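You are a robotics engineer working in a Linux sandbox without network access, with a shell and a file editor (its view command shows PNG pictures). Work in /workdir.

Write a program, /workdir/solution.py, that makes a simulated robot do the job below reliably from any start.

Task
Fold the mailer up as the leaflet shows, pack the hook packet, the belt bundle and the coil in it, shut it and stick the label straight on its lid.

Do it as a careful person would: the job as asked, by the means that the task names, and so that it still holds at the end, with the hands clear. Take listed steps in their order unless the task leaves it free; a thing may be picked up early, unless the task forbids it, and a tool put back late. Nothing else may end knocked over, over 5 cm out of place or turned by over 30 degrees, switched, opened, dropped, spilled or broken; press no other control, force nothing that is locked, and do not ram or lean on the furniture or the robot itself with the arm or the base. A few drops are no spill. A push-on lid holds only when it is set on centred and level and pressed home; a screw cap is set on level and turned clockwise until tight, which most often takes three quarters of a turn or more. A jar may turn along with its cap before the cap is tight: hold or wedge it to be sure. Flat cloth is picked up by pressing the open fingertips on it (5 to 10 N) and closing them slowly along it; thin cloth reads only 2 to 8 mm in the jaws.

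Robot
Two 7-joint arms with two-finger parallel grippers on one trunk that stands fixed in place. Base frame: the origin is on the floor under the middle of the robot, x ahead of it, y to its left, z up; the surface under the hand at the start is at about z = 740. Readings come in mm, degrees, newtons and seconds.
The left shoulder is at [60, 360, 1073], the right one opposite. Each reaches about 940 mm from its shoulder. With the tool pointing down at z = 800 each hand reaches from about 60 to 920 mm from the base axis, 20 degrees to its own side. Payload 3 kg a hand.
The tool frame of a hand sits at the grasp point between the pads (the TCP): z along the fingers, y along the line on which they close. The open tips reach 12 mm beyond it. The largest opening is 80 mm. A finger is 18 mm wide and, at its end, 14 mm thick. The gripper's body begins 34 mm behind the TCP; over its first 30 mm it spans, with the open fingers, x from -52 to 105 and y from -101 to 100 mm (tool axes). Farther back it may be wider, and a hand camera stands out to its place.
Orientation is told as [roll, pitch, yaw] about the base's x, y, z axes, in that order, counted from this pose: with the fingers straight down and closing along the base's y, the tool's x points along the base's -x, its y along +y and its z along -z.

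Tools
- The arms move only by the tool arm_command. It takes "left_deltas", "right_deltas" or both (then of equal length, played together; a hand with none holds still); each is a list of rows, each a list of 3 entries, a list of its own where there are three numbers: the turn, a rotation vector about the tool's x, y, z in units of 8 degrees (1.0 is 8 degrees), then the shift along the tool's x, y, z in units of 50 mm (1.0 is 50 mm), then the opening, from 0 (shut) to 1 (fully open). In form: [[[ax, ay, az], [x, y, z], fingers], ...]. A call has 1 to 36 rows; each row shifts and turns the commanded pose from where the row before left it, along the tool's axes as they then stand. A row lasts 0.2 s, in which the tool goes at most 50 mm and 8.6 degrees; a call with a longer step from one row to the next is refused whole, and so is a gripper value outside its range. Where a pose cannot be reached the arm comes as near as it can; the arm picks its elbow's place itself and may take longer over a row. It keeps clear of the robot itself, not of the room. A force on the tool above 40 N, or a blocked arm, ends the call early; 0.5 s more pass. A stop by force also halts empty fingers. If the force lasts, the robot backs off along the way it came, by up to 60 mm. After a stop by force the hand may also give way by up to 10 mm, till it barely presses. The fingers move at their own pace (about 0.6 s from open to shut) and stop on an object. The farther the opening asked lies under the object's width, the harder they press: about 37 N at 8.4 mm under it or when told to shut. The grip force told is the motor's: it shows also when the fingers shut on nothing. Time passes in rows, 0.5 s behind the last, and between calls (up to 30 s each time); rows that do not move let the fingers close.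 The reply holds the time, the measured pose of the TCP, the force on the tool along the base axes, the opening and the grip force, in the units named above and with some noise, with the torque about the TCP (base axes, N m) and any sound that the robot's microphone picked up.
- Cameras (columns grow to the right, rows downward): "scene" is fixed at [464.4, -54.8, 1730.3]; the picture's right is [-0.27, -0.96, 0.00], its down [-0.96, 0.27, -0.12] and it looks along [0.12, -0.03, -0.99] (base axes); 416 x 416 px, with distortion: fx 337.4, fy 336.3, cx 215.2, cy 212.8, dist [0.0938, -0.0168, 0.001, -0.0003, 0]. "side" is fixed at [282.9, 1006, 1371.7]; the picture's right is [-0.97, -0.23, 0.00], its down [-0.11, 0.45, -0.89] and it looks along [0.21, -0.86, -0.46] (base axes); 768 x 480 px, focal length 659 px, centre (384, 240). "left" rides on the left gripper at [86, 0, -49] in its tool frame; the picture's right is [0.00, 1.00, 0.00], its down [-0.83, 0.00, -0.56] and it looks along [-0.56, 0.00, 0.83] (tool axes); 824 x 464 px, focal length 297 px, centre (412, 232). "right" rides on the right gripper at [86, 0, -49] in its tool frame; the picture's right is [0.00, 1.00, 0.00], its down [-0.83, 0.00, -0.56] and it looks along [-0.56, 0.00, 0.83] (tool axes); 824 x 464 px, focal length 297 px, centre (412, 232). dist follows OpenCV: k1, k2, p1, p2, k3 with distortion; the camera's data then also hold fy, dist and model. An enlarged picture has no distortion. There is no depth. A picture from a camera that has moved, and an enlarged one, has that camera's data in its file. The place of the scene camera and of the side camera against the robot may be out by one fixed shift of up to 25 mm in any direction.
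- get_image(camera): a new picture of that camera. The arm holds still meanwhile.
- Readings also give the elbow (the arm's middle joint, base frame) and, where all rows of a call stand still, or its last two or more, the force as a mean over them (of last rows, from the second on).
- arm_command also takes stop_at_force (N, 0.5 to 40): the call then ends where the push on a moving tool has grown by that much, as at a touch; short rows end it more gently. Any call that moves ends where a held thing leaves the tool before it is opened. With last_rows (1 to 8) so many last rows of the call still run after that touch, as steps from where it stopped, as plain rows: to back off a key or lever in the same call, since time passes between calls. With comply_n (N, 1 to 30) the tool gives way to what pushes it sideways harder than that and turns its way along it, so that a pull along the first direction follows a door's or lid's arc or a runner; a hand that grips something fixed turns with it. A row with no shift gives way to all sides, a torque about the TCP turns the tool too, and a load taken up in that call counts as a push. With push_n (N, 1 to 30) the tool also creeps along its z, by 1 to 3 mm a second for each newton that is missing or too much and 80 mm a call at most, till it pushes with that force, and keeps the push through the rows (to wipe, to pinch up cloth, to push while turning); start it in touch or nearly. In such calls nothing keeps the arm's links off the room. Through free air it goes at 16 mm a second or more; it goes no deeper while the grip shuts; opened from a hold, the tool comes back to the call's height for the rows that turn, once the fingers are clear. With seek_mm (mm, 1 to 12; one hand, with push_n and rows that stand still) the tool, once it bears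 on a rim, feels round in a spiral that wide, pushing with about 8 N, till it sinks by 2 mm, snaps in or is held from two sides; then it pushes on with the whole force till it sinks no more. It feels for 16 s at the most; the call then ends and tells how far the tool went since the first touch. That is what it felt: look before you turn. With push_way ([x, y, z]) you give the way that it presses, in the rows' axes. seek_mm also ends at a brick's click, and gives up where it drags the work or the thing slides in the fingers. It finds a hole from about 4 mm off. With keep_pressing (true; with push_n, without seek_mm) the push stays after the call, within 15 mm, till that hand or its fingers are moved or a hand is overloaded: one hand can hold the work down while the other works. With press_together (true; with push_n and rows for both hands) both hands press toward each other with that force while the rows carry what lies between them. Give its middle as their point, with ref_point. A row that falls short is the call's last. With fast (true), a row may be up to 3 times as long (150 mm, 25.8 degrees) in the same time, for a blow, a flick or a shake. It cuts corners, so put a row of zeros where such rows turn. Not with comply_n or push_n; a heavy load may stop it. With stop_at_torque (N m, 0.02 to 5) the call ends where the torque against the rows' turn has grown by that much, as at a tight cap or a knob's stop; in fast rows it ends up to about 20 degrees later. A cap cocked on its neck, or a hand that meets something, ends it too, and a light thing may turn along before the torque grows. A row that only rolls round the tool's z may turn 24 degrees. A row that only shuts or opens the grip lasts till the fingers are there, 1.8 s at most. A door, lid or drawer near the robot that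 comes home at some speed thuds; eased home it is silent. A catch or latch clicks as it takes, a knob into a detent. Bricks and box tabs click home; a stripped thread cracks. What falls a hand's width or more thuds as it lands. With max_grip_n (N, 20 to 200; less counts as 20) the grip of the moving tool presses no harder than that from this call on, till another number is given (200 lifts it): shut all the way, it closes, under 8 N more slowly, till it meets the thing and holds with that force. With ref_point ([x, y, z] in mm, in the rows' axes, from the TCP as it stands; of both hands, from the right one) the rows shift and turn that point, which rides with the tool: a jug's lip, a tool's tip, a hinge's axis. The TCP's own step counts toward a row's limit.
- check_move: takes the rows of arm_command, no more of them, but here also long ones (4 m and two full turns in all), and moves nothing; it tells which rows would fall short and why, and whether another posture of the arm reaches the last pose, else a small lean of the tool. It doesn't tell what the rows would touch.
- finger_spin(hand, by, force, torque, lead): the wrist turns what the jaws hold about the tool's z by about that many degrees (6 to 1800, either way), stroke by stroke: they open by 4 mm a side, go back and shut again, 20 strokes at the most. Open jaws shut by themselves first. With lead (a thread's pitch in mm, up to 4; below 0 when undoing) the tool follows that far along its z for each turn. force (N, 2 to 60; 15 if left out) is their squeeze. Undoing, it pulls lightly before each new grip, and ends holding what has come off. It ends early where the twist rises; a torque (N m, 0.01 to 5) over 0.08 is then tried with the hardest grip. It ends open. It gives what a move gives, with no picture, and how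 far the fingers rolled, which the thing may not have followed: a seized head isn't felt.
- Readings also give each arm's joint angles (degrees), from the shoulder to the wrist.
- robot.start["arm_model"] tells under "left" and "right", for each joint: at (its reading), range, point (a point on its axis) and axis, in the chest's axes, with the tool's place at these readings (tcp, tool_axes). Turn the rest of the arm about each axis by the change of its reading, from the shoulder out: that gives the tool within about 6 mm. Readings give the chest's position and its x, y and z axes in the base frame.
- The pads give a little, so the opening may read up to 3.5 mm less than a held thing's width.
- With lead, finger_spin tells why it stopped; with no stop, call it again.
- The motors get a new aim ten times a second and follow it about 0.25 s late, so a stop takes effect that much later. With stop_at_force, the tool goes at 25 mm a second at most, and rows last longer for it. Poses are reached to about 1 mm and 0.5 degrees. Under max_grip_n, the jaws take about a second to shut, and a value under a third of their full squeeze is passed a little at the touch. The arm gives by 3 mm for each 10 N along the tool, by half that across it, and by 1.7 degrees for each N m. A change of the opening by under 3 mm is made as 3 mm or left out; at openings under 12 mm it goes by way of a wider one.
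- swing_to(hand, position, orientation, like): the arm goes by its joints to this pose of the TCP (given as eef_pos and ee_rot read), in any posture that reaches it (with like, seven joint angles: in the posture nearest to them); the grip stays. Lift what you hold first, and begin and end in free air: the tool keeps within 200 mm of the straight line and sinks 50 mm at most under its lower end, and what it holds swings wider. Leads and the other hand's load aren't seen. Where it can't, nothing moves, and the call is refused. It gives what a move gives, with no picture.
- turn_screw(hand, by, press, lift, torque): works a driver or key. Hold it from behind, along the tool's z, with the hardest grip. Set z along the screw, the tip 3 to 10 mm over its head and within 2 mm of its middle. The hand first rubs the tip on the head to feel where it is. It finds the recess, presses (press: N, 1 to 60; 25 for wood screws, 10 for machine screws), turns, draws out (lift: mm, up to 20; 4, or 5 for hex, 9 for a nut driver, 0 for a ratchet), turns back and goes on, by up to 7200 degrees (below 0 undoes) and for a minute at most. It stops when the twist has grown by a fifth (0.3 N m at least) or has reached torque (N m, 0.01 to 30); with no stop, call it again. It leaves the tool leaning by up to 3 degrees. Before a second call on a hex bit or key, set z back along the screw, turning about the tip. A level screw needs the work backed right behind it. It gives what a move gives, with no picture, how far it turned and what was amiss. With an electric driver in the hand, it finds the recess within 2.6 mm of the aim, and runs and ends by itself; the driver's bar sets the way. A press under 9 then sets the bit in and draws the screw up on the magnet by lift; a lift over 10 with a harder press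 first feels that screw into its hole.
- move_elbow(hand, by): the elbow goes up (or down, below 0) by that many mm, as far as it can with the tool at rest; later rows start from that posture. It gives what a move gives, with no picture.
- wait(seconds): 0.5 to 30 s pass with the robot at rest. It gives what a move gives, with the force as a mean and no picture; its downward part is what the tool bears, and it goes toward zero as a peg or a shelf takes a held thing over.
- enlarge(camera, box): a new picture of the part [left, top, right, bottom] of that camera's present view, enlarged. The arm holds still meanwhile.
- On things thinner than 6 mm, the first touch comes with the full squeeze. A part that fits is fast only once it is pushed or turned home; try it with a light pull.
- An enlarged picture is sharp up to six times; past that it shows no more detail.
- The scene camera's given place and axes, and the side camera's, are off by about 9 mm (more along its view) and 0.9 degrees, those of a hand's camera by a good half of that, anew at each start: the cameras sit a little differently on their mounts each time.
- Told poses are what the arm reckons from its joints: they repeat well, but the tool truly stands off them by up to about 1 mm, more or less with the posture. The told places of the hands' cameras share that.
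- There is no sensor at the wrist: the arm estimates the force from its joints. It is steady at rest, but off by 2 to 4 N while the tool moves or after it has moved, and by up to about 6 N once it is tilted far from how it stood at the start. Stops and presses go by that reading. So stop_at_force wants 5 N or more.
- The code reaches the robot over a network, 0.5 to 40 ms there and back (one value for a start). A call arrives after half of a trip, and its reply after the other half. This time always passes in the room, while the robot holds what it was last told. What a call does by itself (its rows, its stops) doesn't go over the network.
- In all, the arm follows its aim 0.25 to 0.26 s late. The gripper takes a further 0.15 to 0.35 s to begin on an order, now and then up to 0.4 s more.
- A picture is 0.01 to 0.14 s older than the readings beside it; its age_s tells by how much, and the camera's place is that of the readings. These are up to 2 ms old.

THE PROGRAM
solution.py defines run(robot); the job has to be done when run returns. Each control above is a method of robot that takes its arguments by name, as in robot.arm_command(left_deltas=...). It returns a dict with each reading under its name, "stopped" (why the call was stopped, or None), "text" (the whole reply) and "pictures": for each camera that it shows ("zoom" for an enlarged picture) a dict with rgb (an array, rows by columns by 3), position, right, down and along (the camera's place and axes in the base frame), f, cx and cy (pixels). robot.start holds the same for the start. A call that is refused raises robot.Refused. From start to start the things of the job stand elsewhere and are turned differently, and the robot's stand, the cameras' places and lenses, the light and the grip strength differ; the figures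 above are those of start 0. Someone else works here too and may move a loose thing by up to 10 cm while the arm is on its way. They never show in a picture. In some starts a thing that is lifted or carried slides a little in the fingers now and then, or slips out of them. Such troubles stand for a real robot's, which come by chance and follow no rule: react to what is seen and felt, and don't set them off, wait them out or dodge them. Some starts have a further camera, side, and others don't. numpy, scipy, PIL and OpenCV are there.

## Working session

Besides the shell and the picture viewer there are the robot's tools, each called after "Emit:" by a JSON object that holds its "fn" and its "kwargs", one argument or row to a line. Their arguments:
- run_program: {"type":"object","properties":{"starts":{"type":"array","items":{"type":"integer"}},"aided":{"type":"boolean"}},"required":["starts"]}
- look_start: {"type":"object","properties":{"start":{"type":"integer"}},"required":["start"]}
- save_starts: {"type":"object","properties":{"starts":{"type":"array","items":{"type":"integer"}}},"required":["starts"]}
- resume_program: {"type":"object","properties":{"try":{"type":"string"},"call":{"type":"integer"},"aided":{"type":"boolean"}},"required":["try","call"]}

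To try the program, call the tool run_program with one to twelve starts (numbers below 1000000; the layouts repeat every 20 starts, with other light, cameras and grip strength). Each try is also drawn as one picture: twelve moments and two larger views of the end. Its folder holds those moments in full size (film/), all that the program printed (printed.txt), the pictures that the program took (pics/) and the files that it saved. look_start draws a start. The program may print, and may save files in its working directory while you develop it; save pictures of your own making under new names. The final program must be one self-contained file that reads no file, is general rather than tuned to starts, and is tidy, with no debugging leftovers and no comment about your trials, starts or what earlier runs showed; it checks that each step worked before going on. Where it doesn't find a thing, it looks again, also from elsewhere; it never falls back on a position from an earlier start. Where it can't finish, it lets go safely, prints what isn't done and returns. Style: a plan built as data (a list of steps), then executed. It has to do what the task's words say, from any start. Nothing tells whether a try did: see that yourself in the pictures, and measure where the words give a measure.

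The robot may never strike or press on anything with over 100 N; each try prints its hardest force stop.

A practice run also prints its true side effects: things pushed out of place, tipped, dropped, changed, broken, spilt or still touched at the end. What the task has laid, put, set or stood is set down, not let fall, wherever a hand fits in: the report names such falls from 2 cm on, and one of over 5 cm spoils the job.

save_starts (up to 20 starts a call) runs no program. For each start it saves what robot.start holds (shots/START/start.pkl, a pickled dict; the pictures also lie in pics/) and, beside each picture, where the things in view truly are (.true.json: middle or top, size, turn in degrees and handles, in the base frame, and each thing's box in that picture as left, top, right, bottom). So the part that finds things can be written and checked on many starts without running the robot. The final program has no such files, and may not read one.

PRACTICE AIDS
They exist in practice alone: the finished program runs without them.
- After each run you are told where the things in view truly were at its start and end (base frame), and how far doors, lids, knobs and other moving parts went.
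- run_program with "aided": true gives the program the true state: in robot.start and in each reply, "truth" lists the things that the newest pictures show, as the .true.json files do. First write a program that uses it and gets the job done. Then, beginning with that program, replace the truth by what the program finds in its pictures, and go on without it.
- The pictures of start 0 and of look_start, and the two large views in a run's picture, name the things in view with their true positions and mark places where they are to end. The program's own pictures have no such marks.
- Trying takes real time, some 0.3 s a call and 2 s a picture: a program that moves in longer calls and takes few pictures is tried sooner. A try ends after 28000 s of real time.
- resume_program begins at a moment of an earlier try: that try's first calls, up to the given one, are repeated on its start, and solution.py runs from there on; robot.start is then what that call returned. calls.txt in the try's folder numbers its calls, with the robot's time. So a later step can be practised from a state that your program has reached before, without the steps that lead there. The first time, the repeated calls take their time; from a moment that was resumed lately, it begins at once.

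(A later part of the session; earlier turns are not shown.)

```bash
cd /workdir && for r in runs/080_* runs/083_*; do n=$(basename $r); echo -n "$n: "; sed -n '/^== 14 /,/^== 15 /p' $r/log.txt | grep LOOK | tail -1 | sed -E 's/.*off/off/; s/Lfe.*Rw/Rw/; s/Rfe.*//' ; echo; done | grep -v '^$'; cat dev/harness.py | head -150
```

```text
080_start21: off [-2.5, -0.8, 0.1] tilt 0 | li -24/-23 fl 42/44 | true fr=90 ba=90 li=-23 fl=44 Lw=94 Rw=94 
080_start22: off [-1.3, -1.8, 0.4] tilt 0 | li -16/-15 fl 46/44 | true fr=90 ba=89 li=-15 fl=44 Lw=94 Rw=94 
080_start23: off [-0.1, -1.9, 0.5] tilt 0 | li -17/-15 fl 46/44 | true fr=90 ba=89 li=-15 fl=44 Lw=94 Rw=95 
080_start24: 
080_start31: off [1.1, -0.2, 0.5] tilt 0 | li -16/-14 fl 46/44 | true fr=90 ba=89 li=-14 fl=44 Lw=94 Rw=95 
080_start32: off [0.5, 0.9, 0.3] tilt 0 | li -16/-15 fl 46/44 | true fr=90 ba=89 li=-15 fl=44 Lw=94 Rw=94 
080_start34: off [-1.5, -0.1, -0.4] tilt 0 | li -28/-28 fl 54/52 | true fr=90 ba=90 li=-28 fl=52 Lw=93 Rw=93 
080_start36: off [-1.8, 0.4, 0.0] tilt 0 | li -30/-31 fl 57/55 | true fr=90 ba=91 li=-31 fl=55 Lw=93 Rw=94 
083_start23: off [0.4, -1.7, 0.5] tilt 0 | li -17/-16 fl 46/44 | true fr=90 ba=89 li=-16 fl=44 Lw=94 Rw=93 
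083_start25: off [-1.9, -2.4, 0.7] tilt 0 | li -17/-15 fl 46/44 | true fr=90 ba=89 li=-15 fl=44 Lw=96 Rw=94 
083_start26: off [-1.2, -0.9, -0.0] tilt 0 | li -26/-25 fl 42/46 | true fr=90 ba=90 li=-25 fl=46 Lw=93 Rw=93 
083_start30: off [-0.7, -1.2, 0.3] tilt 0 | li -17/-16 fl 46/44 | true fr=90 ba=89 li=-16 fl=44 Lw=94 Rw=93 
083_start37: off [-2.7, -0.6, 0.4] tilt 0 | li -29/-30 fl 56/54 | true fr=90 ba=91 li=-30 fl=54 Lw=92 Rw=90 
083_start38: off [-2.2, -0.1, -0.3] tilt 0 | li -29/-29 fl 56/54 | true fr=90 ba=90 li=-29 fl=54 Lw=95 Rw=94 
083_start39: off [-0.6, -0.2, 0.5] tilt 0 | li -29/-29 fl 55/52 | true fr=90 ba=90 li=-29 fl=52 Lw=94 Rw=93 
083_start40: off [-0.9, -1.6, 0.3] tilt 0 | li -16/-15 fl 45/43 | true fr=90 ba=89 li=-15 fl=43 Lw=95 Rw=95 
083_start44: off [-0.1, 0.5, 0.3] tilt 0 | li -27/-26 fl 51/48 | true fr=90 ba=90 li=-26 fl=48 Lw=95 Rw=93 
083_start47: off [-0.5, -0.3, 0.2] tilt 0 | li -24/-22 fl 47/44 | true fr=90 ba=89 li=-22 fl=44 Lw=94 Rw=94 
083_start48: off [0.1, 0.5, 0.4] tilt 0 | li -16/-15 fl 46/44 | true fr=90 ba=89 li=-15 fl=44 Lw=94 Rw=94 
083_start53: 


# ================================================================ dev harness
import pickle, os, sys, time, inspect, traceback
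NAMES={'front':'mailer front wall','back':'mailer back wall','lid':'mailer lid','flap':'mailer tuck flap'}
for _s,_n in HANDS.items():
    for _k,_v in (('wing','lid wing'),('front ear','front ear'),('back ear','back ear'),('outer','outer wall'),('top','wall top'),('inner','inner wall')): NAMES[_k,_s]='mailer %s %s'%(_n,_v)
def short(k): return k[:2] if isinstance(k,str) else 'LR'[k[1]>0]+''.join(w[0] for w in k[0].split())
LOG=None
def log(*a): print(*a,file=LOG,flush=True)
def tfolds(R,age=1e9): return {k:R.truth[n]['now'] for k,n in NAMES.items() if n in R.truth and R.last['time']-R.truth[n]['at']<=age}
def ftext(f): return ' '.join('%s=%.0f'%(short(k),v) for k,v in f.items() if abs(v)>1.5)
def where():
    fs=[f for f in inspect.stack(0)[2:] if f.function not in('call','play','visit','swing','send','work','travel','note','picture','view','run','carry_out','<listcomp>','<dictcomp>','keep','_run_code','_run_module_code','run_path','<module>','_run_module_as_main','dev_run','<lambda>')]
    return '/'.join('%s:%d'%(f.function,f.lineno) if i==0 else f.function for i,f in enumerate(fs[:2]))
class Rec:
    def __init__(self,robot,first=0):
        self.r=robot; self.start=robot.start; self.Refused=robot.Refused; self.n=first; self.tag='start'; self.truth={}; self.last=dict(robot.start); self.keep(robot.start); self.job=None; self.FAKE=hasattr(robot,'FAKE') and robot.FAKE is True
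    def keep(self,reply):
        self.last.update(reply)
        for t in reply.get('truth') or []: self.truth[t['name']]=dict(t,at=self.last['time'])
    def __getattr__(self,name):
        f=getattr(self.r,name)
        def call(**k):
            self.n+=1; reply=f(**k); self.keep(reply); w=where()
            if self.FAKE: self.r.mark(w,self.tag); return reply
            if name not in('get_image','enlarge','check_move'):
                pickle.dump(dict(n=self.n,name=name,where=w,args=k,reply={k_:v for k_,v in reply.items() if k_ not in('pictures','truth')},aim=dict(self.job.arms.aim),truth={t['name']:t for t in reply.get('truth') or []}),open('moves.pkl','ab'))
            if name in('get_image','enlarge'):
                os.makedirs('v',exist_ok=True); j=self.job
                pickle.dump(dict(pic=list(reply['pictures'].values())[0],camera=k['camera'],tag=self.tag,where=w,truth=dict(self.truth),last={k:v for k,v in self.last.items() if k not in('pictures','arm_model','truth')},
                    state=None if j is None else dict(mount=j.eyes.mount,cast=j.eyes.cast,doubts=dict(j.doubts),folds=j.mailer and dict(j.mailer.folds),frame=j.mailer and [*j.mailer.frame.origin,j.mailer.frame.yaw])),open('v/%04d.pkl'%self.n,'wb'))
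            elif name!='check_move':
                o='%3d %5.1f %s'%(self.n,self.last['time'],w)
                for s,h in HANDS.items():
                    if h+'_deltas' in k or k.get('hand')==h or abs(np.array(reply[h+'_contact_force'])).max()>6:
                        o+=' %s%s w%.1f'%('LR'[s>0],str(np.round(reply[h+'_contact_force']).astype(int).tolist()).replace(' ',''),reply[h+'_width'])
                        if self.job and name=="arm_command" and (mm:=norm(np.array(reply[h+"_eef_pos"])-self.job.arms.aim[s][0]))>1.8: o+=" m%.0f"%mm
                        q=reply[h+'_joint angles']
                        if abs(q[2])>45 or abs(q[4])>70 or q[5]<12: o+=' J%s'%str(np.round(q).astype(int).tolist()).replace(' ','')
                m=self.truth.get('mailer')
                if m and m['at']==self.last['time']: o+=' >%d,%d,%d y%.0f t%d'%(*m['centre'],m['yaw'],m['tilt'])
                ch={k_:v for k_,v in tfolds(self,0).items() if abs(v-self.seen.get(k_,0))>1.9}; self.seen.update(ch)
                log(o,' '.join('%s=%.0f'%(short(k_),v) for k_,v in ch.items()),*[l[:150] for l in reply['text'].split('\n') if not l.startswith(('left_','right_','left j','right j','chest','time','stops'))])
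            return reply
        return call
    seen={}
def joints(a): log('   J',[a.read(s,'joint angles').round().astype(int).tolist() for s in HANDS])
def dev_run(robot,first=0,last=99,state=None,truth_folds=True,truth_pose=False,after=None):
    global LOG
    LOG=open('log.txt','w'); t0=time.time(); saved=state and pickle.load(open('/workdir/runs/'+state,'rb'))
    R=Rec(robot,saved['n'] if saved else 0); job=R.job=Job(R)
    if saved:
        thaw=lambda v: Frame(v[1],v[2]) if isinstance(v,tuple) and v[:1]==('F',) else v
        for k,v in saved['job'].items(): setattr(job,k,thaw(v))
        job.mailer=Mailer(thaw(saved['frame']),saved['folds']); job.items={i:thaw(saved['items'][i.name]) for i in ITEMS}; job.packed={i for i in ITEMS if i.name in saved['packed']}
        job.eyes.mount,job.eyes.cast=saved['eyes'][:2]; R.truth={**saved['truth'],**R.truth}; first=saved['next']
    find=Job.find_mailer
    def find_mailer(job,views):
        guess=dict(job.mailer.folds); doubts=dict(job.doubts); t=time.time()
        fit=job.eyes.mailer
        shares=[]
        def spy(*a,**k): r=fit(*a,**k); shares.append(round(float(r[1]),2)); return r
        job.eyes.mailer=spy; ok=find(job,views); del job.eyes.mailer
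        m=R.truth.get('mailer'); F=job.mailer.frame; tf=tfolds(R)
        log('LOOK',ok,shares,'%.1fs'%(time.time()-t),'at',np.round([*F.origin[:2],F.yaw],1).tolist(),*(['off',np.round([*(F.origin[:2]-m['centre'][:2]),wrap(F.yaw-m['yaw'])],1).tolist(),'tilt',m['tilt'],'|',' '.join('%s %.0f/%s'%(short(k),job.mailer.angle(k),'%.0f'%tf[k] if k in tf and R.truth[NAMES[k]]['at']>R.last['time']-6 else '?') for k in doubts),'| true',ftext(tf)] if m else [ftext(job.mailer.folds)]))
        joints(job.arms)
        if m and truth_folds:
            job.mailer.folds={**job.mailer.folds,**tfolds(R,6)}; job.doubts={}
            if truth_pose or not ok or norm(F.origin[:2]-m['centre'][:2])>5: job.mailer.frame=level(*m['centre'][:2],m['yaw']); log('  pose from truth')
            return True
        return ok
    if R.FAKE: robot.patch(globals(),job)
    else: Job.find_mailer=find_mailer
    lo=Eyes.label_on
    def label_on(*a): r=lo(*a); log('LABEL_ON',r); return r
    if not R.FAKE: Eyes.label_on=label_on
    import builtins
    globals()['print']=lambda *a,**k: builtins.print(*a,**k) if 'file' in k else (builtins.print(*a,**k),log('!!',*a))
    try:
        for index,step in enumerate(PLAN):
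            if not first<=index<=last: continue
            R.tag=step.name; log('== %d %s'%(index,step.name)); carry_out(job,step)
            if index==0:
                log('edge',job.edge,'back',job.back,'spot',job.spot,'mount',{s:np.round(m,1).tolist() for s,m in job.eyes.mount.items()})
                for n,F in [(i.name,f) for i,f in job.items.items()]+[('label',job.label)]:
                    if n in R.truth: log('  ',n,np.round([*(F.origin[:2]-R.truth[n]['centre'][:2]),wrap(F.yaw-R.truth[n]['yaw'],180)],1).tolist())
            for i in ITEMS+[None]:
                n=i.name if i else 'label'
                if n in R.truth and (step.name.startswith(('pack the '+n,'move the')) and i or 'label' in step.name and not i): log('  ',n,R.truth[n]['centre'],R.truth[n]['yaw'],R.truth[n]['tilt'],'believed',(job.items[i].origin.round() if i else ''))
            freeze=lambda v: ('F',v.origin,v.axes) if isinstance(v,Frame) else v
            pickle.dump(dict(n=R.n,next=index+1,job={k:freeze(v) for k,v in vars(job).items() if k not in('arms','eyes','mailer','items','packed')},frame=freeze(job.mailer.frame),folds=job.mailer.folds,items={i.name:freeze(f) for i,f in job.items.items()},packed=[i.name for i in job.packed],eyes=(job.eyes.mount,job.eyes.cast),truth=R.truth),open('s%d.pkl'%index,'wb'))
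            log('-- saved s%d at call %d, real %.0f s'%(index,R.n,time.time()-t0))
        if after: after(job,R)
        print('ok to step',min(last,len(PLAN)-1))
    except (Failed,robot.Refused) as f:
        print('GAVE UP at',R.tag,':',f); job.let_go()
    except Exception:
        log(traceback.format_exc()); raise
```

```bash
cd /workdir && dev/L 083_start25 14 16 200; dev/L 083_start38 14 16 200; grep -h "saved s1[34]" runs/083_start{25,23,38,40}/log.txt; cat dev/reach.py | head -40; cat dev/dev.sh
```

```text
== 14 fold the tuck flap
291 732.8  L[-1,2,-2] w79.7 J[127,31,-119,137,45,66,-107] >462,-10,741 y-89 t0 
292 738.1  R[4,0,0] w79.7 J[-85,62,108,137,-49,71,-39] >462,-10,741 y-89 t0 
293 742.8 take:320/hold_side L[1,1,1] w39.7 J[131,71,-64,144,110,28,-18] >462,-10,741 y-89 t0 
294 745.7 take:321/hold_side L[1,1,0] w9.3 J[131,71,-64,144,110,28,-18] >462,-12,741 y-89 t0 
295 746.7 hold_side:1456/fold_flap L[0,1,0] w9.3 J[131,71,-64,144,112,29,-20] >462,-11,742 y-90 t0 
296 748.0 bear_down:315/hold_side L[0,0,20] w9.3 m7 J[131,71,-64,144,112,28,-20] >462,-11,741 y-90 t0 
297 750.3 fold_flap:1494 L[-1,1,19] w9.3 m6 J[131,71,-64,144,112,28,-20] R[1,0,1] w69.8 J[-56,46,95,117,-48,74,-32] >462,-11,741 y-90 t0 
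298 753.1 take:320/fold_flap L[0,0,19] w9.3 m6 J[131,71,-64,144,112,28,-20] R[3,0,2] w69.8 J[-34,54,79,105,-43,80,-31] >462,-11,741 y-90 t0 
299 756.3 take:321/fold_flap L[0,0,18] w9.3 m6 J[131,71,-64,144,112,28,-20] R[3,0,1] w2.6 J[-34,54,79,105,-43,80,-31] >462,-11,742 y-90 t0 
300 760.0 fold_flap:1497 L[0,1,19] w9.3 m6 J[131,71,-64,144,112,28,-20] R[4,-2,4] w2.6 m2 J[-31,29,68,137,-123,52,40] >462,-11,741 y-90 t0 li=-42 fl=99
301 763.5 wait:334/fold_flap L[1,0,18] w9.3 J[131,71,-64,144,112,28,-20] >462,-10,741 y-90 t0 
302 765.5 fold_flap:1499 L[0,0,18] w9.3 m6 J[131,71,-64,144,112,28,-20] R[2,0,3] w2.6 J[-40,37,76,126,-71,48,-10] >462,-10,741 y-90 t0 li=-36 fl=57
303 767.2 leave:330/fold_flap L[0,0,18] w9.3 m6 J[131,71,-64,144,112,28,-20] R[2,-1,0] w29.8 J[-40,37,76,126,-71,48,-10] >462,-10,741 y-90 t0 li=-25 fl=49
304 768.3 leave:331/fold_flap L[1,0,18] w9.3 m6 J[131,71,-64,144,112,28,-20] R[2,-1,0] w29.8 J[-48,34,87,128,-65,51,-13] >462,-10,741 y-90 t0 fl=44
305 770.4 leave:330/fold_flap L[1,1,0] w30.4 m6 J[131,71,-64,144,112,28,-20] >462,-10,741 y-90 t0 
== 14 fold the tuck flap
297 735.1  L[0,-1,-1] w80.1 J[127,31,-118,136,45,66,-107] >463,-10,741 y-89 t0 
298 740.2  R[0,0,0] w79.8 J[-86,62,108,137,-49,70,-39] >463,-10,741 y-89 t0 
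299 744.8 take:320/hold_side L[1,0,0] w39.9 J[130,70,-64,144,111,28,-20] >463,-10,741 y-89 t0 Ri=98
300 747.7 take:321/hold_side L[1,0,0] w9.3 J[130,70,-64,144,111,28,-20] >463,-10,741 y-89 t0 
301 748.6 hold_side:1456/fold_flap L[1,0,0] w9.3 J[130,70,-64,144,112,28,-21] >464,-10,742 y-90 t0 
302 750.0 bear_down:315/hold_side L[0,-1,19] w9.3 m6 J[130,70,-64,144,112,28,-21] >464,-10,741 y-90 t0 
303 751.5 fold_flap:1494 L[0,-2,19] w9.3 m6 J[130,70,-64,144,112,28,-21] R[-1,-1,0] w69.9 J[-55,46,95,117,-48,75,-32] >464,-10,742 y-90 t0 
304 754.0 take:320/fold_flap L[-1,-1,19] w9.3 m6 J[130,70,-64,144,112,28,-21] R[1,0,0] w69.9 J[-25,60,73,88,-37,92,-37] >464,-10,741 y-90 t0 
305 757.1 take:321/fold_flap L[-1,-1,19] w9.3 m6 J[130,70,-64,144,112,28,-21] R[0,0,0] w2.7 J[-25,60,73,89,-37,92,-37] >464,-10,742 y-90 t0 fl=-0
306 761.3 fold_flap:1497 L[-1,-1,18] w9.3 m6 J[130,70,-64,144,112,28,-21] R[0,0,6] w2.7 J[-32,29,68,137,-122,52,39] >464,-10,741 y-90 t0 li=-42 fl=98
307 764.8 wait:334/fold_flap L[-1,-1,18] w9.3 J[130,70,-64,144,112,28,-21] >464,-9,741 y-90 t0 
308 766.7 fold_flap:1499 L[-1,-1,18] w9.3 m6 J[130,70,-64,144,112,28,-21] R[0,2,0] w2.7 J[-40,37,76,126,-71,48,-11] >464,-9,741 y-90 t0 li=-37 fl=57
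309 768.5 leave:330/fold_flap L[-1,-1,18] w9.3 m6 J[130,70,-64,144,112,28,-21] R[0,1,-2] w29.7 J[-40,37,76,126,-71,48,-11] >464,-9,741 y-90 t0 li=-30 fl=55
310 769.6 leave:331/fold_flap L[0,0,17] w9.3 m6 J[130,70,-64,144,113,28,-21] R[-1,0,-1] w29.7 J[-48,34,86,128,-65,51,-14] >464,-9,741 y-90 t0 
311 771.7 leave:330/fold_flap L[0,0,0] w30.3 m6 J[130,70,-64,144,113,28,-21] >464,-9,741 y-90 t0 
-- saved s13 at call 290, real 1736 s
-- saved s14 at call 309, real 1832 s
-- saved s13 at call 297, real 1789 s
-- saved s14 at call 316, real 1881 s
-- saved s13 at call 296, real 1725 s
-- saved s14 at call 315, real 1820 s
-- saved s13 at call 293, real 1766 s
-- saved s14 at call 312, real 1860 s
import pickle,sys,numpy as np,collections,re
lo,hi=np.array([[-164,164],[-99,99],[-164,164],[6,174],[-164,164],[-33,179],[-209,119]]).T
N=[int(a) for a in sys.argv[1:]] or range(20); T=collections.OrderedDict()
for n in N:
    for tag,where,h,p,A,g,q,P,e,t,m in pickle.load(open('/tmp/fake/rows%d.pkl'%n,'rb')):
        k=(tag,h[0]); d=T.setdefault(k,{}).setdefault(n,dict(j6=99,e=0,lim=set(),z=9999,y=999,mg=99,at='',mj=0))
        if e>d['e']: d['at']=where.split('/')[0]
        mg=np.minimum(q-lo,hi-q)
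        if mg.min()<d['mg']: d['mg']=mg.min(); d['mj']=mg.argmin()+1
        d['j6']=min(d['j6'],q[5]); d['e']=max(d['e'],e); d['z']=min(d['z'],P[3][2]); d['y']=min(d['y'],abs(P[3][1]))
for k,D in T.items():
    j=sorted((round(d['j6']),n) for n,d in D.items()); bad=['%d:%.0f j%d %s'%(n,d['e'],d['mj'],d['at']) for n,d in D.items() if d['e']>2.5]
    mg=min((d['mg'],d['mj'],n) for n,d in D.items())
    print('%14s'%k[0][-14:],k[1],'j6 %d(%d) med %d'%(*j[0],j[len(j)//2][0]),'margin %d j%d(%d)'%mg,'elbow z%d y%d'%(min(d['z'] for d in D.values()),min(d['y'] for d in D.values())),'| err' if bad else '',*bad[:4])
#!/bin/bash
# usage: dev/dev.sh 'args for dev_run' [extra file]
cd /workdir; { cat src/*.py dev/harness.py $2; echo "def run(robot): dev_run(robot,$1)"; } > solution.py; python3 -m py_compile solution.py
```

```bash
cd /workdir && dev/L 083_start53 0 200 230 | grep -v "^   J" | sed -E 's/J\[[^]]*\] ?//g' | head -130
```

```text
== 0 find everything
  1   3.9 views:883/survey L[0,1,0] w80.0 R[1,0,-1] w80.0 >554,146,741 y-156 t0 
  4   8.3 views:883/survey L[0,1,0] w80.0 R[0,-1,0] w80.0 >554,146,741 y-156 t0 
  7  15.0 views:883/survey L[-1,2,0] w80.0 R[0,0,1] w80.0 >554,146,741 y-156 t0 
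 10  37.9 views:883/survey L[0,-2,0] w80.0 R[0,1,0] w80.0 m2 >554,146,741 y-156 t0 
 13  62.6 views:883/survey L[-2,1,0] w80.0 R[0,0,0] w80.0 >554,146,741 y-156 t0 
!! Trouble at 'find everything': not everything was found
 16  79.0 views:883/look L[0,0,0] w80.0 R[-2,-1,0] w80.0 >554,146,741 y-156 t0 
LOOK True [0.98] 0.8s at [553.2, 146.3, -156.3] off [-0.8, 0.3, -0.3] tilt 0 |  | true 
 19  82.0 views:883/survey L[0,1,0] w80.0 R[1,0,-1] w80.0 >554,146,741 y-156 t0 
 22  86.0 views:883/survey L[-1,-1,0] w80.0 R[-1,0,0] w80.0 >554,146,741 y-156 t0 
 25  92.6 views:883/survey L[0,0,-1] w80.0 R[1,1,0] w80.0 m2 >554,146,741 y-156 t0 
 28 109.8 views:883/look L[-1,-1,0] w80.0 R[-1,-1,-1] w80.0 >554,146,741 y-156 t0 
LOOK True [0.98] 1.1s at [553.0, 146.0, -156.3] off [-1.0, 0.0, -0.3] tilt 0 |  | true 
edge 221.25 back 722.5 spot (np.int64(470), 10) mount {-1: [-4.0, -1.9, 12.7, 0.6, 0.1, 0.1], 1: [5.3, 0.2, 12.8, 0.5, 0.1, 0.4]}
   belt bundle [-1.8, -1.1, 69.9]
   coil [-1.2, -0.1, 68.2]
   hook packet [-2.4, -0.4, 0.1]
   label [-0.1, -0.2, -0.7]
== 1 move the loose things aside
 31 118.0  L[0,-2,-1] w80.0 >554,146,741 y-156 t0 
 32 124.2 pick:1133/clear_the_way L[0,1,1] w80.0 >554,146,741 y-156 t0 
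 34 125.8 pick:1137/clear_the_way L[0,-1,1] w75.9 >554,146,741 y-156 t0 
 35 130.0 pick:1138/clear_the_way L[0,0,-1] w50.4 >554,146,741 y-156 t0 
 36 132.4 clear_the_way:1094 L[-1,0,0] w50.4 >554,146,741 y-156 t0 
 37 134.6 clear_the_way:1096 L[-2,1,2] w50.4 >554,146,741 y-156 t0 
 38 136.1 leave:330/clear_the_way L[-2,1,2] w72.2 >554,146,741 y-156 t0 
 39 137.4 leave:331/clear_the_way L[-1,1,-2] w72.2 >554,146,741 y-156 t0 
 40 140.2 views:883/look L[-2,-2,0] w80.0 R[-1,-1,-2] w80.0 >554,146,741 y-156 t0 
LOOK True [0.98] 1.0s at [553.0, 146.0, -156.3] off [-1.0, 0.0, -0.3] tilt 0 |  | true 
   belt bundle [419.0, 441.0, 748.0] 170.0 0 believed [420. 440. 740.]
   coil [526.0, 366.0, 748.0] -145.0 0 believed [525. 366. 740.]
   hook packet [369.0, 350.0, 748.0] -36.0 0 believed [367. 350. 740.]
== 2 slide the blank to the bench's edge
 43 146.7  L[0,0,2] w80.0 >554,146,741 y-156 t0 
 44 148.0  R[-1,-1,-1] w80.0 >554,146,741 y-156 t0 
 45 154.4 slide_blank:1048 L[-1,-1,2] w0.0 R[0,0,0] w0.0 >554,146,741 y-156 t0 
 48 157.7 slide_blank:1052 L[0,-2,1] w0.0 R[-1,0,-1] w0.0 >554,146,741 y-156 t0 
 49 165.5 slide_blank:1056 L[1,1,0] w0.0 R[-1,0,0] w0.0 >405,59,742 y-120 t0 
 50 169.2 slide_blank:1056 L[1,2,0] w0.0 m2 R[-1,-1,0] w0.0 m3 >401,39,742 y-92 t0 
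 51 171.4 slide_blank:1058 L[-1,0,-1] w0.0 m2 R[1,-1,-2] w0.0 m3 >401,39,742 y-92 t0 
 52 172.3 slide_blank:1058 L[0,0,-1] w0.0 m2 R[1,0,-1] w0.0 m2 >401,39,742 y-92 t0 
 53 173.3 slide_blank:1058 L[1,2,-2] w0.0 R[0,-1,-1] w0.0 >401,39,742 y-92 t0 
 54 175.6 views:883/look L[-1,-1,-2] w79.6 R[-1,0,-2] w80.0 >401,39,742 y-92 t0 
LOOK True [0.96] 1.2s at [399.5, 38.5, -91.7] off [-1.5, -0.5, 0.3] tilt 0 |  | true 
 57 178.4  L[0,-1,1] w79.6 >401,39,742 y-92 t0 
 58 180.8  R[0,0,0] w80.0 >401,39,742 y-92 t0 
 59 185.3 slide_blank:1048 L[-1,0,0] w0.0 R[0,0,0] w0.0 >401,39,742 y-92 t0 
 62 188.7 slide_blank:1052 L[0,0,1] w0.0 R[0,0,0] w0.0 >401,39,742 y-92 t0 
 63 191.9 slide_blank:1056 L[0,1,0] w0.0 R[-1,-1,-2] w0.0 >336,10,742 y-89 t0 
 64 193.6 slide_blank:1058 L[-1,1,-2] w0.0 R[0,-1,-1] w0.0 >336,10,741 y-89 t0 
 65 195.9 views:883/look L[-1,0,0] w79.8 R[-2,0,-1] w79.8 >336,10,741 y-89 t0 
LOOK True [0.96] 0.9s at [334.3, 9.0, -89.2] off [-1.7, -1.0, -0.2] tilt 0 |  | true 
== 3 fold the front wall up
 68 198.2  L[0,-1,0] w79.8 >336,10,741 y-89 t0 
 69 199.0  R[-1,0,-1] w79.8 >336,10,741 y-89 t0 
 70 203.7 lift_front:1208/fold_front L[0,0,1] w0.0 R[0,-1,-1] w79.8 >336,10,741 y-89 t0 
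 71 204.8 lift_front:1209/fold_front R[-1,0,0] w79.8 >336,10,741 y-89 t0 
 72 209.3 lift_front:1211/fold_front L[6,1,-2] w0.0 m3 R[-6,-2,0] w80.0 m2 >332,9,742 y-89 t0 
 73 211.3 lift_front:1214/fold_front R[-4,-2,-2] w80.0 >332,9,768 y-89 t11 ba=3 li=4
 74 214.6 lift_front:1216/fold_front L[0,-1,0] w0.0 R[-1,0,-3] w79.8 >421,5,769 y-89 t10 fl=2
 75 216.3 lift_front:1217/fold_front R[-1,0,-3] w80.0 >423,0,769 y-87 t9 
 76 221.2 lift_front:1218/fold_front R[-8,-1,-3] w2.8 m4 >402,-6,744 y-88 t3 fr=39 li=0 stopped in row 22 (right hand): 40N
 77 221.9 lift_front:1218/fold_front L[-1,-1,-1] w0.0 R[0,0,-1] w2.8 m3 >405,-6,745 y-88 t4 fr=37 stopped in row 1 (right hand): 40N
 78 222.8 lift_front:1218/fold_front L[-1,0,-1] w0.0 R[1,0,-2] w2.8 m5 >405,-7,746 y-88 t4  stopped in row 2 (right hand): 40N
!! Trouble at 'fold the front wall up': stopped in row 2 (right hand): 40N
 79 223.3 let_go:934 L[-1,0,-1] w29.9 >405,-8,745 y-88 t4  stopped in row 1 (right hand): 40N
 80 224.7 let_go:936 L[-2,-1,-1] w29.9 m197 >403,-7,745 y-88 t4  stopped in row 5 (right hand): 40N
 81 226.4 let_go:934 R[0,-1,-2] w32.9 m2 >414,-7,748 y-88 t4 fr=17
 82 228.9 let_go:936 R[-1,0,-3] w32.9 >414,-7,742 y-88 t0 ba=0
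 83 232.7 views:883/look L[0,-1,-1] w79.6 R[0,0,-2] w80.0 m2 >414,-7,742 y-88 t0 
LOOK True [0.79] 0.8s at [413.4, -7.2, -87.9] off [-0.6, -0.2, 0.1] tilt 0 |  | true fr=16
 86 235.6  L[-1,0,0] w79.6 >414,-7,742 y-88 t0 
 87 237.2  R[-1,-1,-1] w80.0 >414,-7,742 y-88 t0 
 88 241.4 slide_blank:1048/fold_front L[-2,1,0] w0.0 R[0,-1,0] w0.0 >414,-7,742 y-88 t0 
 91 244.7 slide_blank:1052/fold_front L[0,0,1] w0.0 R[0,0,0] w0.0 >414,-7,742 y-88 t0 
 92 248.1 slide_blank:1056/fold_front L[2,1,-1] w0.0 R[-1,-1,-1] w0.0 m2 >336,8,742 y-87 t0 
 93 249.8 slide_blank:1058/fold_front L[0,0,-2] w0.0 R[0,0,0] w0.0 >336,8,742 y-87 t0 
 94 252.2 views:883/look L[0,-1,-1] w79.6 R[-2,0,-1] w80.0 >336,8,742 y-87 t0 
LOOK True [0.8] 0.8s at [335.2, 7.3, -86.9] off [-0.8, -0.7, 0.1] tilt 0 |  | true fr=16
 97 254.4  L[-1,-1,0] w79.6 >336,8,742 y-87 t0 
 98 255.5  R[-2,-1,-1] w80.0 >336,8,742 y-87 t0 
 99 259.8 slide_blank:1048/fold_front L[-1,0,2] w0.0 R[0,-1,0] w0.0 >336,8,742 y-87 t0 
102 263.1 slide_blank:1052/fold_front L[-1,0,1] w0.0 R[0,-1,0] w0.0 >336,8,742 y-87 t0 
103 265.2 slide_blank:1056/fold_front L[-2,1,0] w0.0 R[0,-1,0] w0.0 >334,10,742 y-89 t0 
104 267.0 slide_blank:1058/fold_front L[-1,0,0] w0.0 R[1,1,-1] w0.0 >334,10,742 y-89 t0 
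105 269.3 views:883/look L[0,-2,0] w79.8 R[-1,0,-1] w79.8 >334,10,742 y-89 t0 
LOOK True [0.8] 0.9s at [333.1, 9.0, -89.2] off [-0.9, -1.0, -0.2] tilt 0 |  | true fr=16
108 271.3  L[0,-2,0] w79.8 >334,10,742 y-89 t0 
109 272.1  R[-1,0,-1] w79.8 >334,10,742 y-89 t0 
110 276.7 lift_front:1208/fold_front L[0,0,1] w0.0 R[0,1,0] w79.8 >334,10,742 y-89 t0 
111 277.8 lift_front:1209/fold_front R[-1,0,-1] w79.8 >334,10,742 y-89 t0 
112 282.4 lift_front:1211/fold_front L[1,-2,-1] w0.0 >327,7,742 y-89 t0 
113 286.9 lift_front:1211/fold_front L[0,0,-1] w0.0 >327,7,742 y-89 t0 
114 291.4 lift_front:1211/fold_front L[0,0,1] w0.0 >327,7,742 y-89 t0 
115 293.4 lift_front:1214/fold_front R[-1,0,-2] w79.8 >329,5,760 y-88 t6 
116 296.7 lift_front:1216/fold_front L[-3,-1,-1] w0.0 R[-1,0,-3] w79.8 >420,4,758 y-88 t6 ba=2 li=2
117 298.5 lift_front:1217/fold_front R[-1,1,-3] w79.8 >422,-2,755 y-87 t6 
118 303.4 lift_front:1218/fold_front R[0,-1,-1] w2.5 m3 >420,-16,743 y-86 t1 fr=35 li=0 stopped in row 22 (right hand): 40N
119 304.7 lift_front:1218/fold_front L[-1,-2,0] w0.0 R[6,-2,6] w2.5 m2 >418,-18,742 y-87 t1  stopped in row 5 (right hand): 40N
120 305.9 lift_front:1218/fold_front L[-2,0,-1] w0.0 R[-3,0,0] w2.5 m2 >419,-18,742 y-88 t1  stopped in row 4 (right hand): 40N
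!! Trouble at 'fold the front wall up': stopped in row 4 (right hand): 40N
121 307.6 let_go:934 L[-2,0,-1] w29.9 >419,-18,742 y-88 t1 
122 310.1 let_go:936 L[-1,0,-1] w29.9 >419,-18,743 y-88 t1 
123 311.9 let_go:934 R[-1,0,-1] w32.7 >428,-18,742 y-88 t0 fr=17 ba=0
124 314.4 let_go:936 R[0,0,-4] w32.7 >428,-18,742 y-88 t0 
125 318.1 views:883/look L[0,-1,-2] w79.8 R[-1,0,0] w80.0 m2 >428,-18,742 y-88 t0 
LOOK True [0.8] 1.1s at [426.8, -18.6, -87.6] off [-1.2, -0.6, 0.4] tilt 0 |  | true fr=17
128 320.7  L[0,-1,1] w79.8 >428,-18,742 y-88 t0 
129 322.3  R[-1,0,0] w80.0 >428,-18,742 y-88 t0 
130 326.7 slide_blank:1048/fold_front L[-1,0,2] w0.0 R[-1,0,1] w0.0 >428,-18,742 y-88 t0 
133 329.8 slide_blank:1052/fold_front L[-1,2,1] w0.0 R[0,0,0] w0.0 >428,-18,742 y-88 t0 
134 333.4 slide_blank:1056/fold_front L[0,0,0] w0.0 R[-1,-2,-1] w0.0 >336,10,742 y-89 t0 
135 335.1 slide_blank:1058/fold_front L[-1,-1,-2] w0.0 R[0,0,-1] w0.0 >336,10,742 y-89 t0 
136 337.5 views:883/look L[-1,-1,0] w80.0 R[-2,1,-1] w79.8 >336,10,742 y-89 t0 
LOOK True [0.8] 1.1s at [334.8, 8.7, -89.1] off [-1.2, -1.3, -0.1] tilt 0 |  | true fr=15
139 339.9  L[-2,-1,0] w80.0 >336,10,742 y-89 t0 
140 341.1  R[-2,0,0] w79.8 >336,10,742 y-89 t0 
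141 345.6 lift_front:1208/fold_front L[-1,-1,1] w0.0 R[-1,0,-2] w79.8 >336,10,742 y-89 t0 
142 346.8 lift_front:1209/fold_front R[-1,0,-2] w79.8 >336,10,742 y-89 t0 
143 351.3 lift_front:1211/fold_front L[0,-1,-1] w0.0 >329,7,742 y-88 t0 
144 355.8 lift_front:1211/fold_front L[1,-1,-1] w0.0 >324,5,742 y-88 t0 
145 360.4 lift_front:1211/fold_front L[1,0,1] w0.0 >324,5,742 y-88 t0 
146 362.3 lift_front:1214/fold_front R[-1,2,-3] w79.8 >322,4,771 y-88 t7 
147 365.6 lift_front:1216/fold_front L[-1,0,1] w0.0 R[0,1,-4] w79.8 >405,7,769 y-88 t7 
148 367.4 lift_front:1217/fold_front R[0,1,-2] w80.0 >413,6,762 y-88 t6 
149 372.6 lift_front:1218/fold_front R[-1,0,-2] w2.3 m2 >399,2,747 y-88 t5 fr=36 ba=4 stopped in row 24 (right hand): 40N
150 374.2 lift_front:1218/fold_front L[-2,-3,1] w0.0 R[-24,-2,-2] w2.3 m6 >392,1,745 y-88 t4 fr=41 stopped in row 5 (right hand): 40N
151 374.9 lift_front:1218/fold_front L[-1,1,0] w0.0 R[0,2,-1] w2.5 >401,-1,746 y-89 t4 fr=37 stopped in row 1 (right hand): 40N
!! Trouble at 'fold the front wall up': stopped in row 1 (right hand): 40N
```

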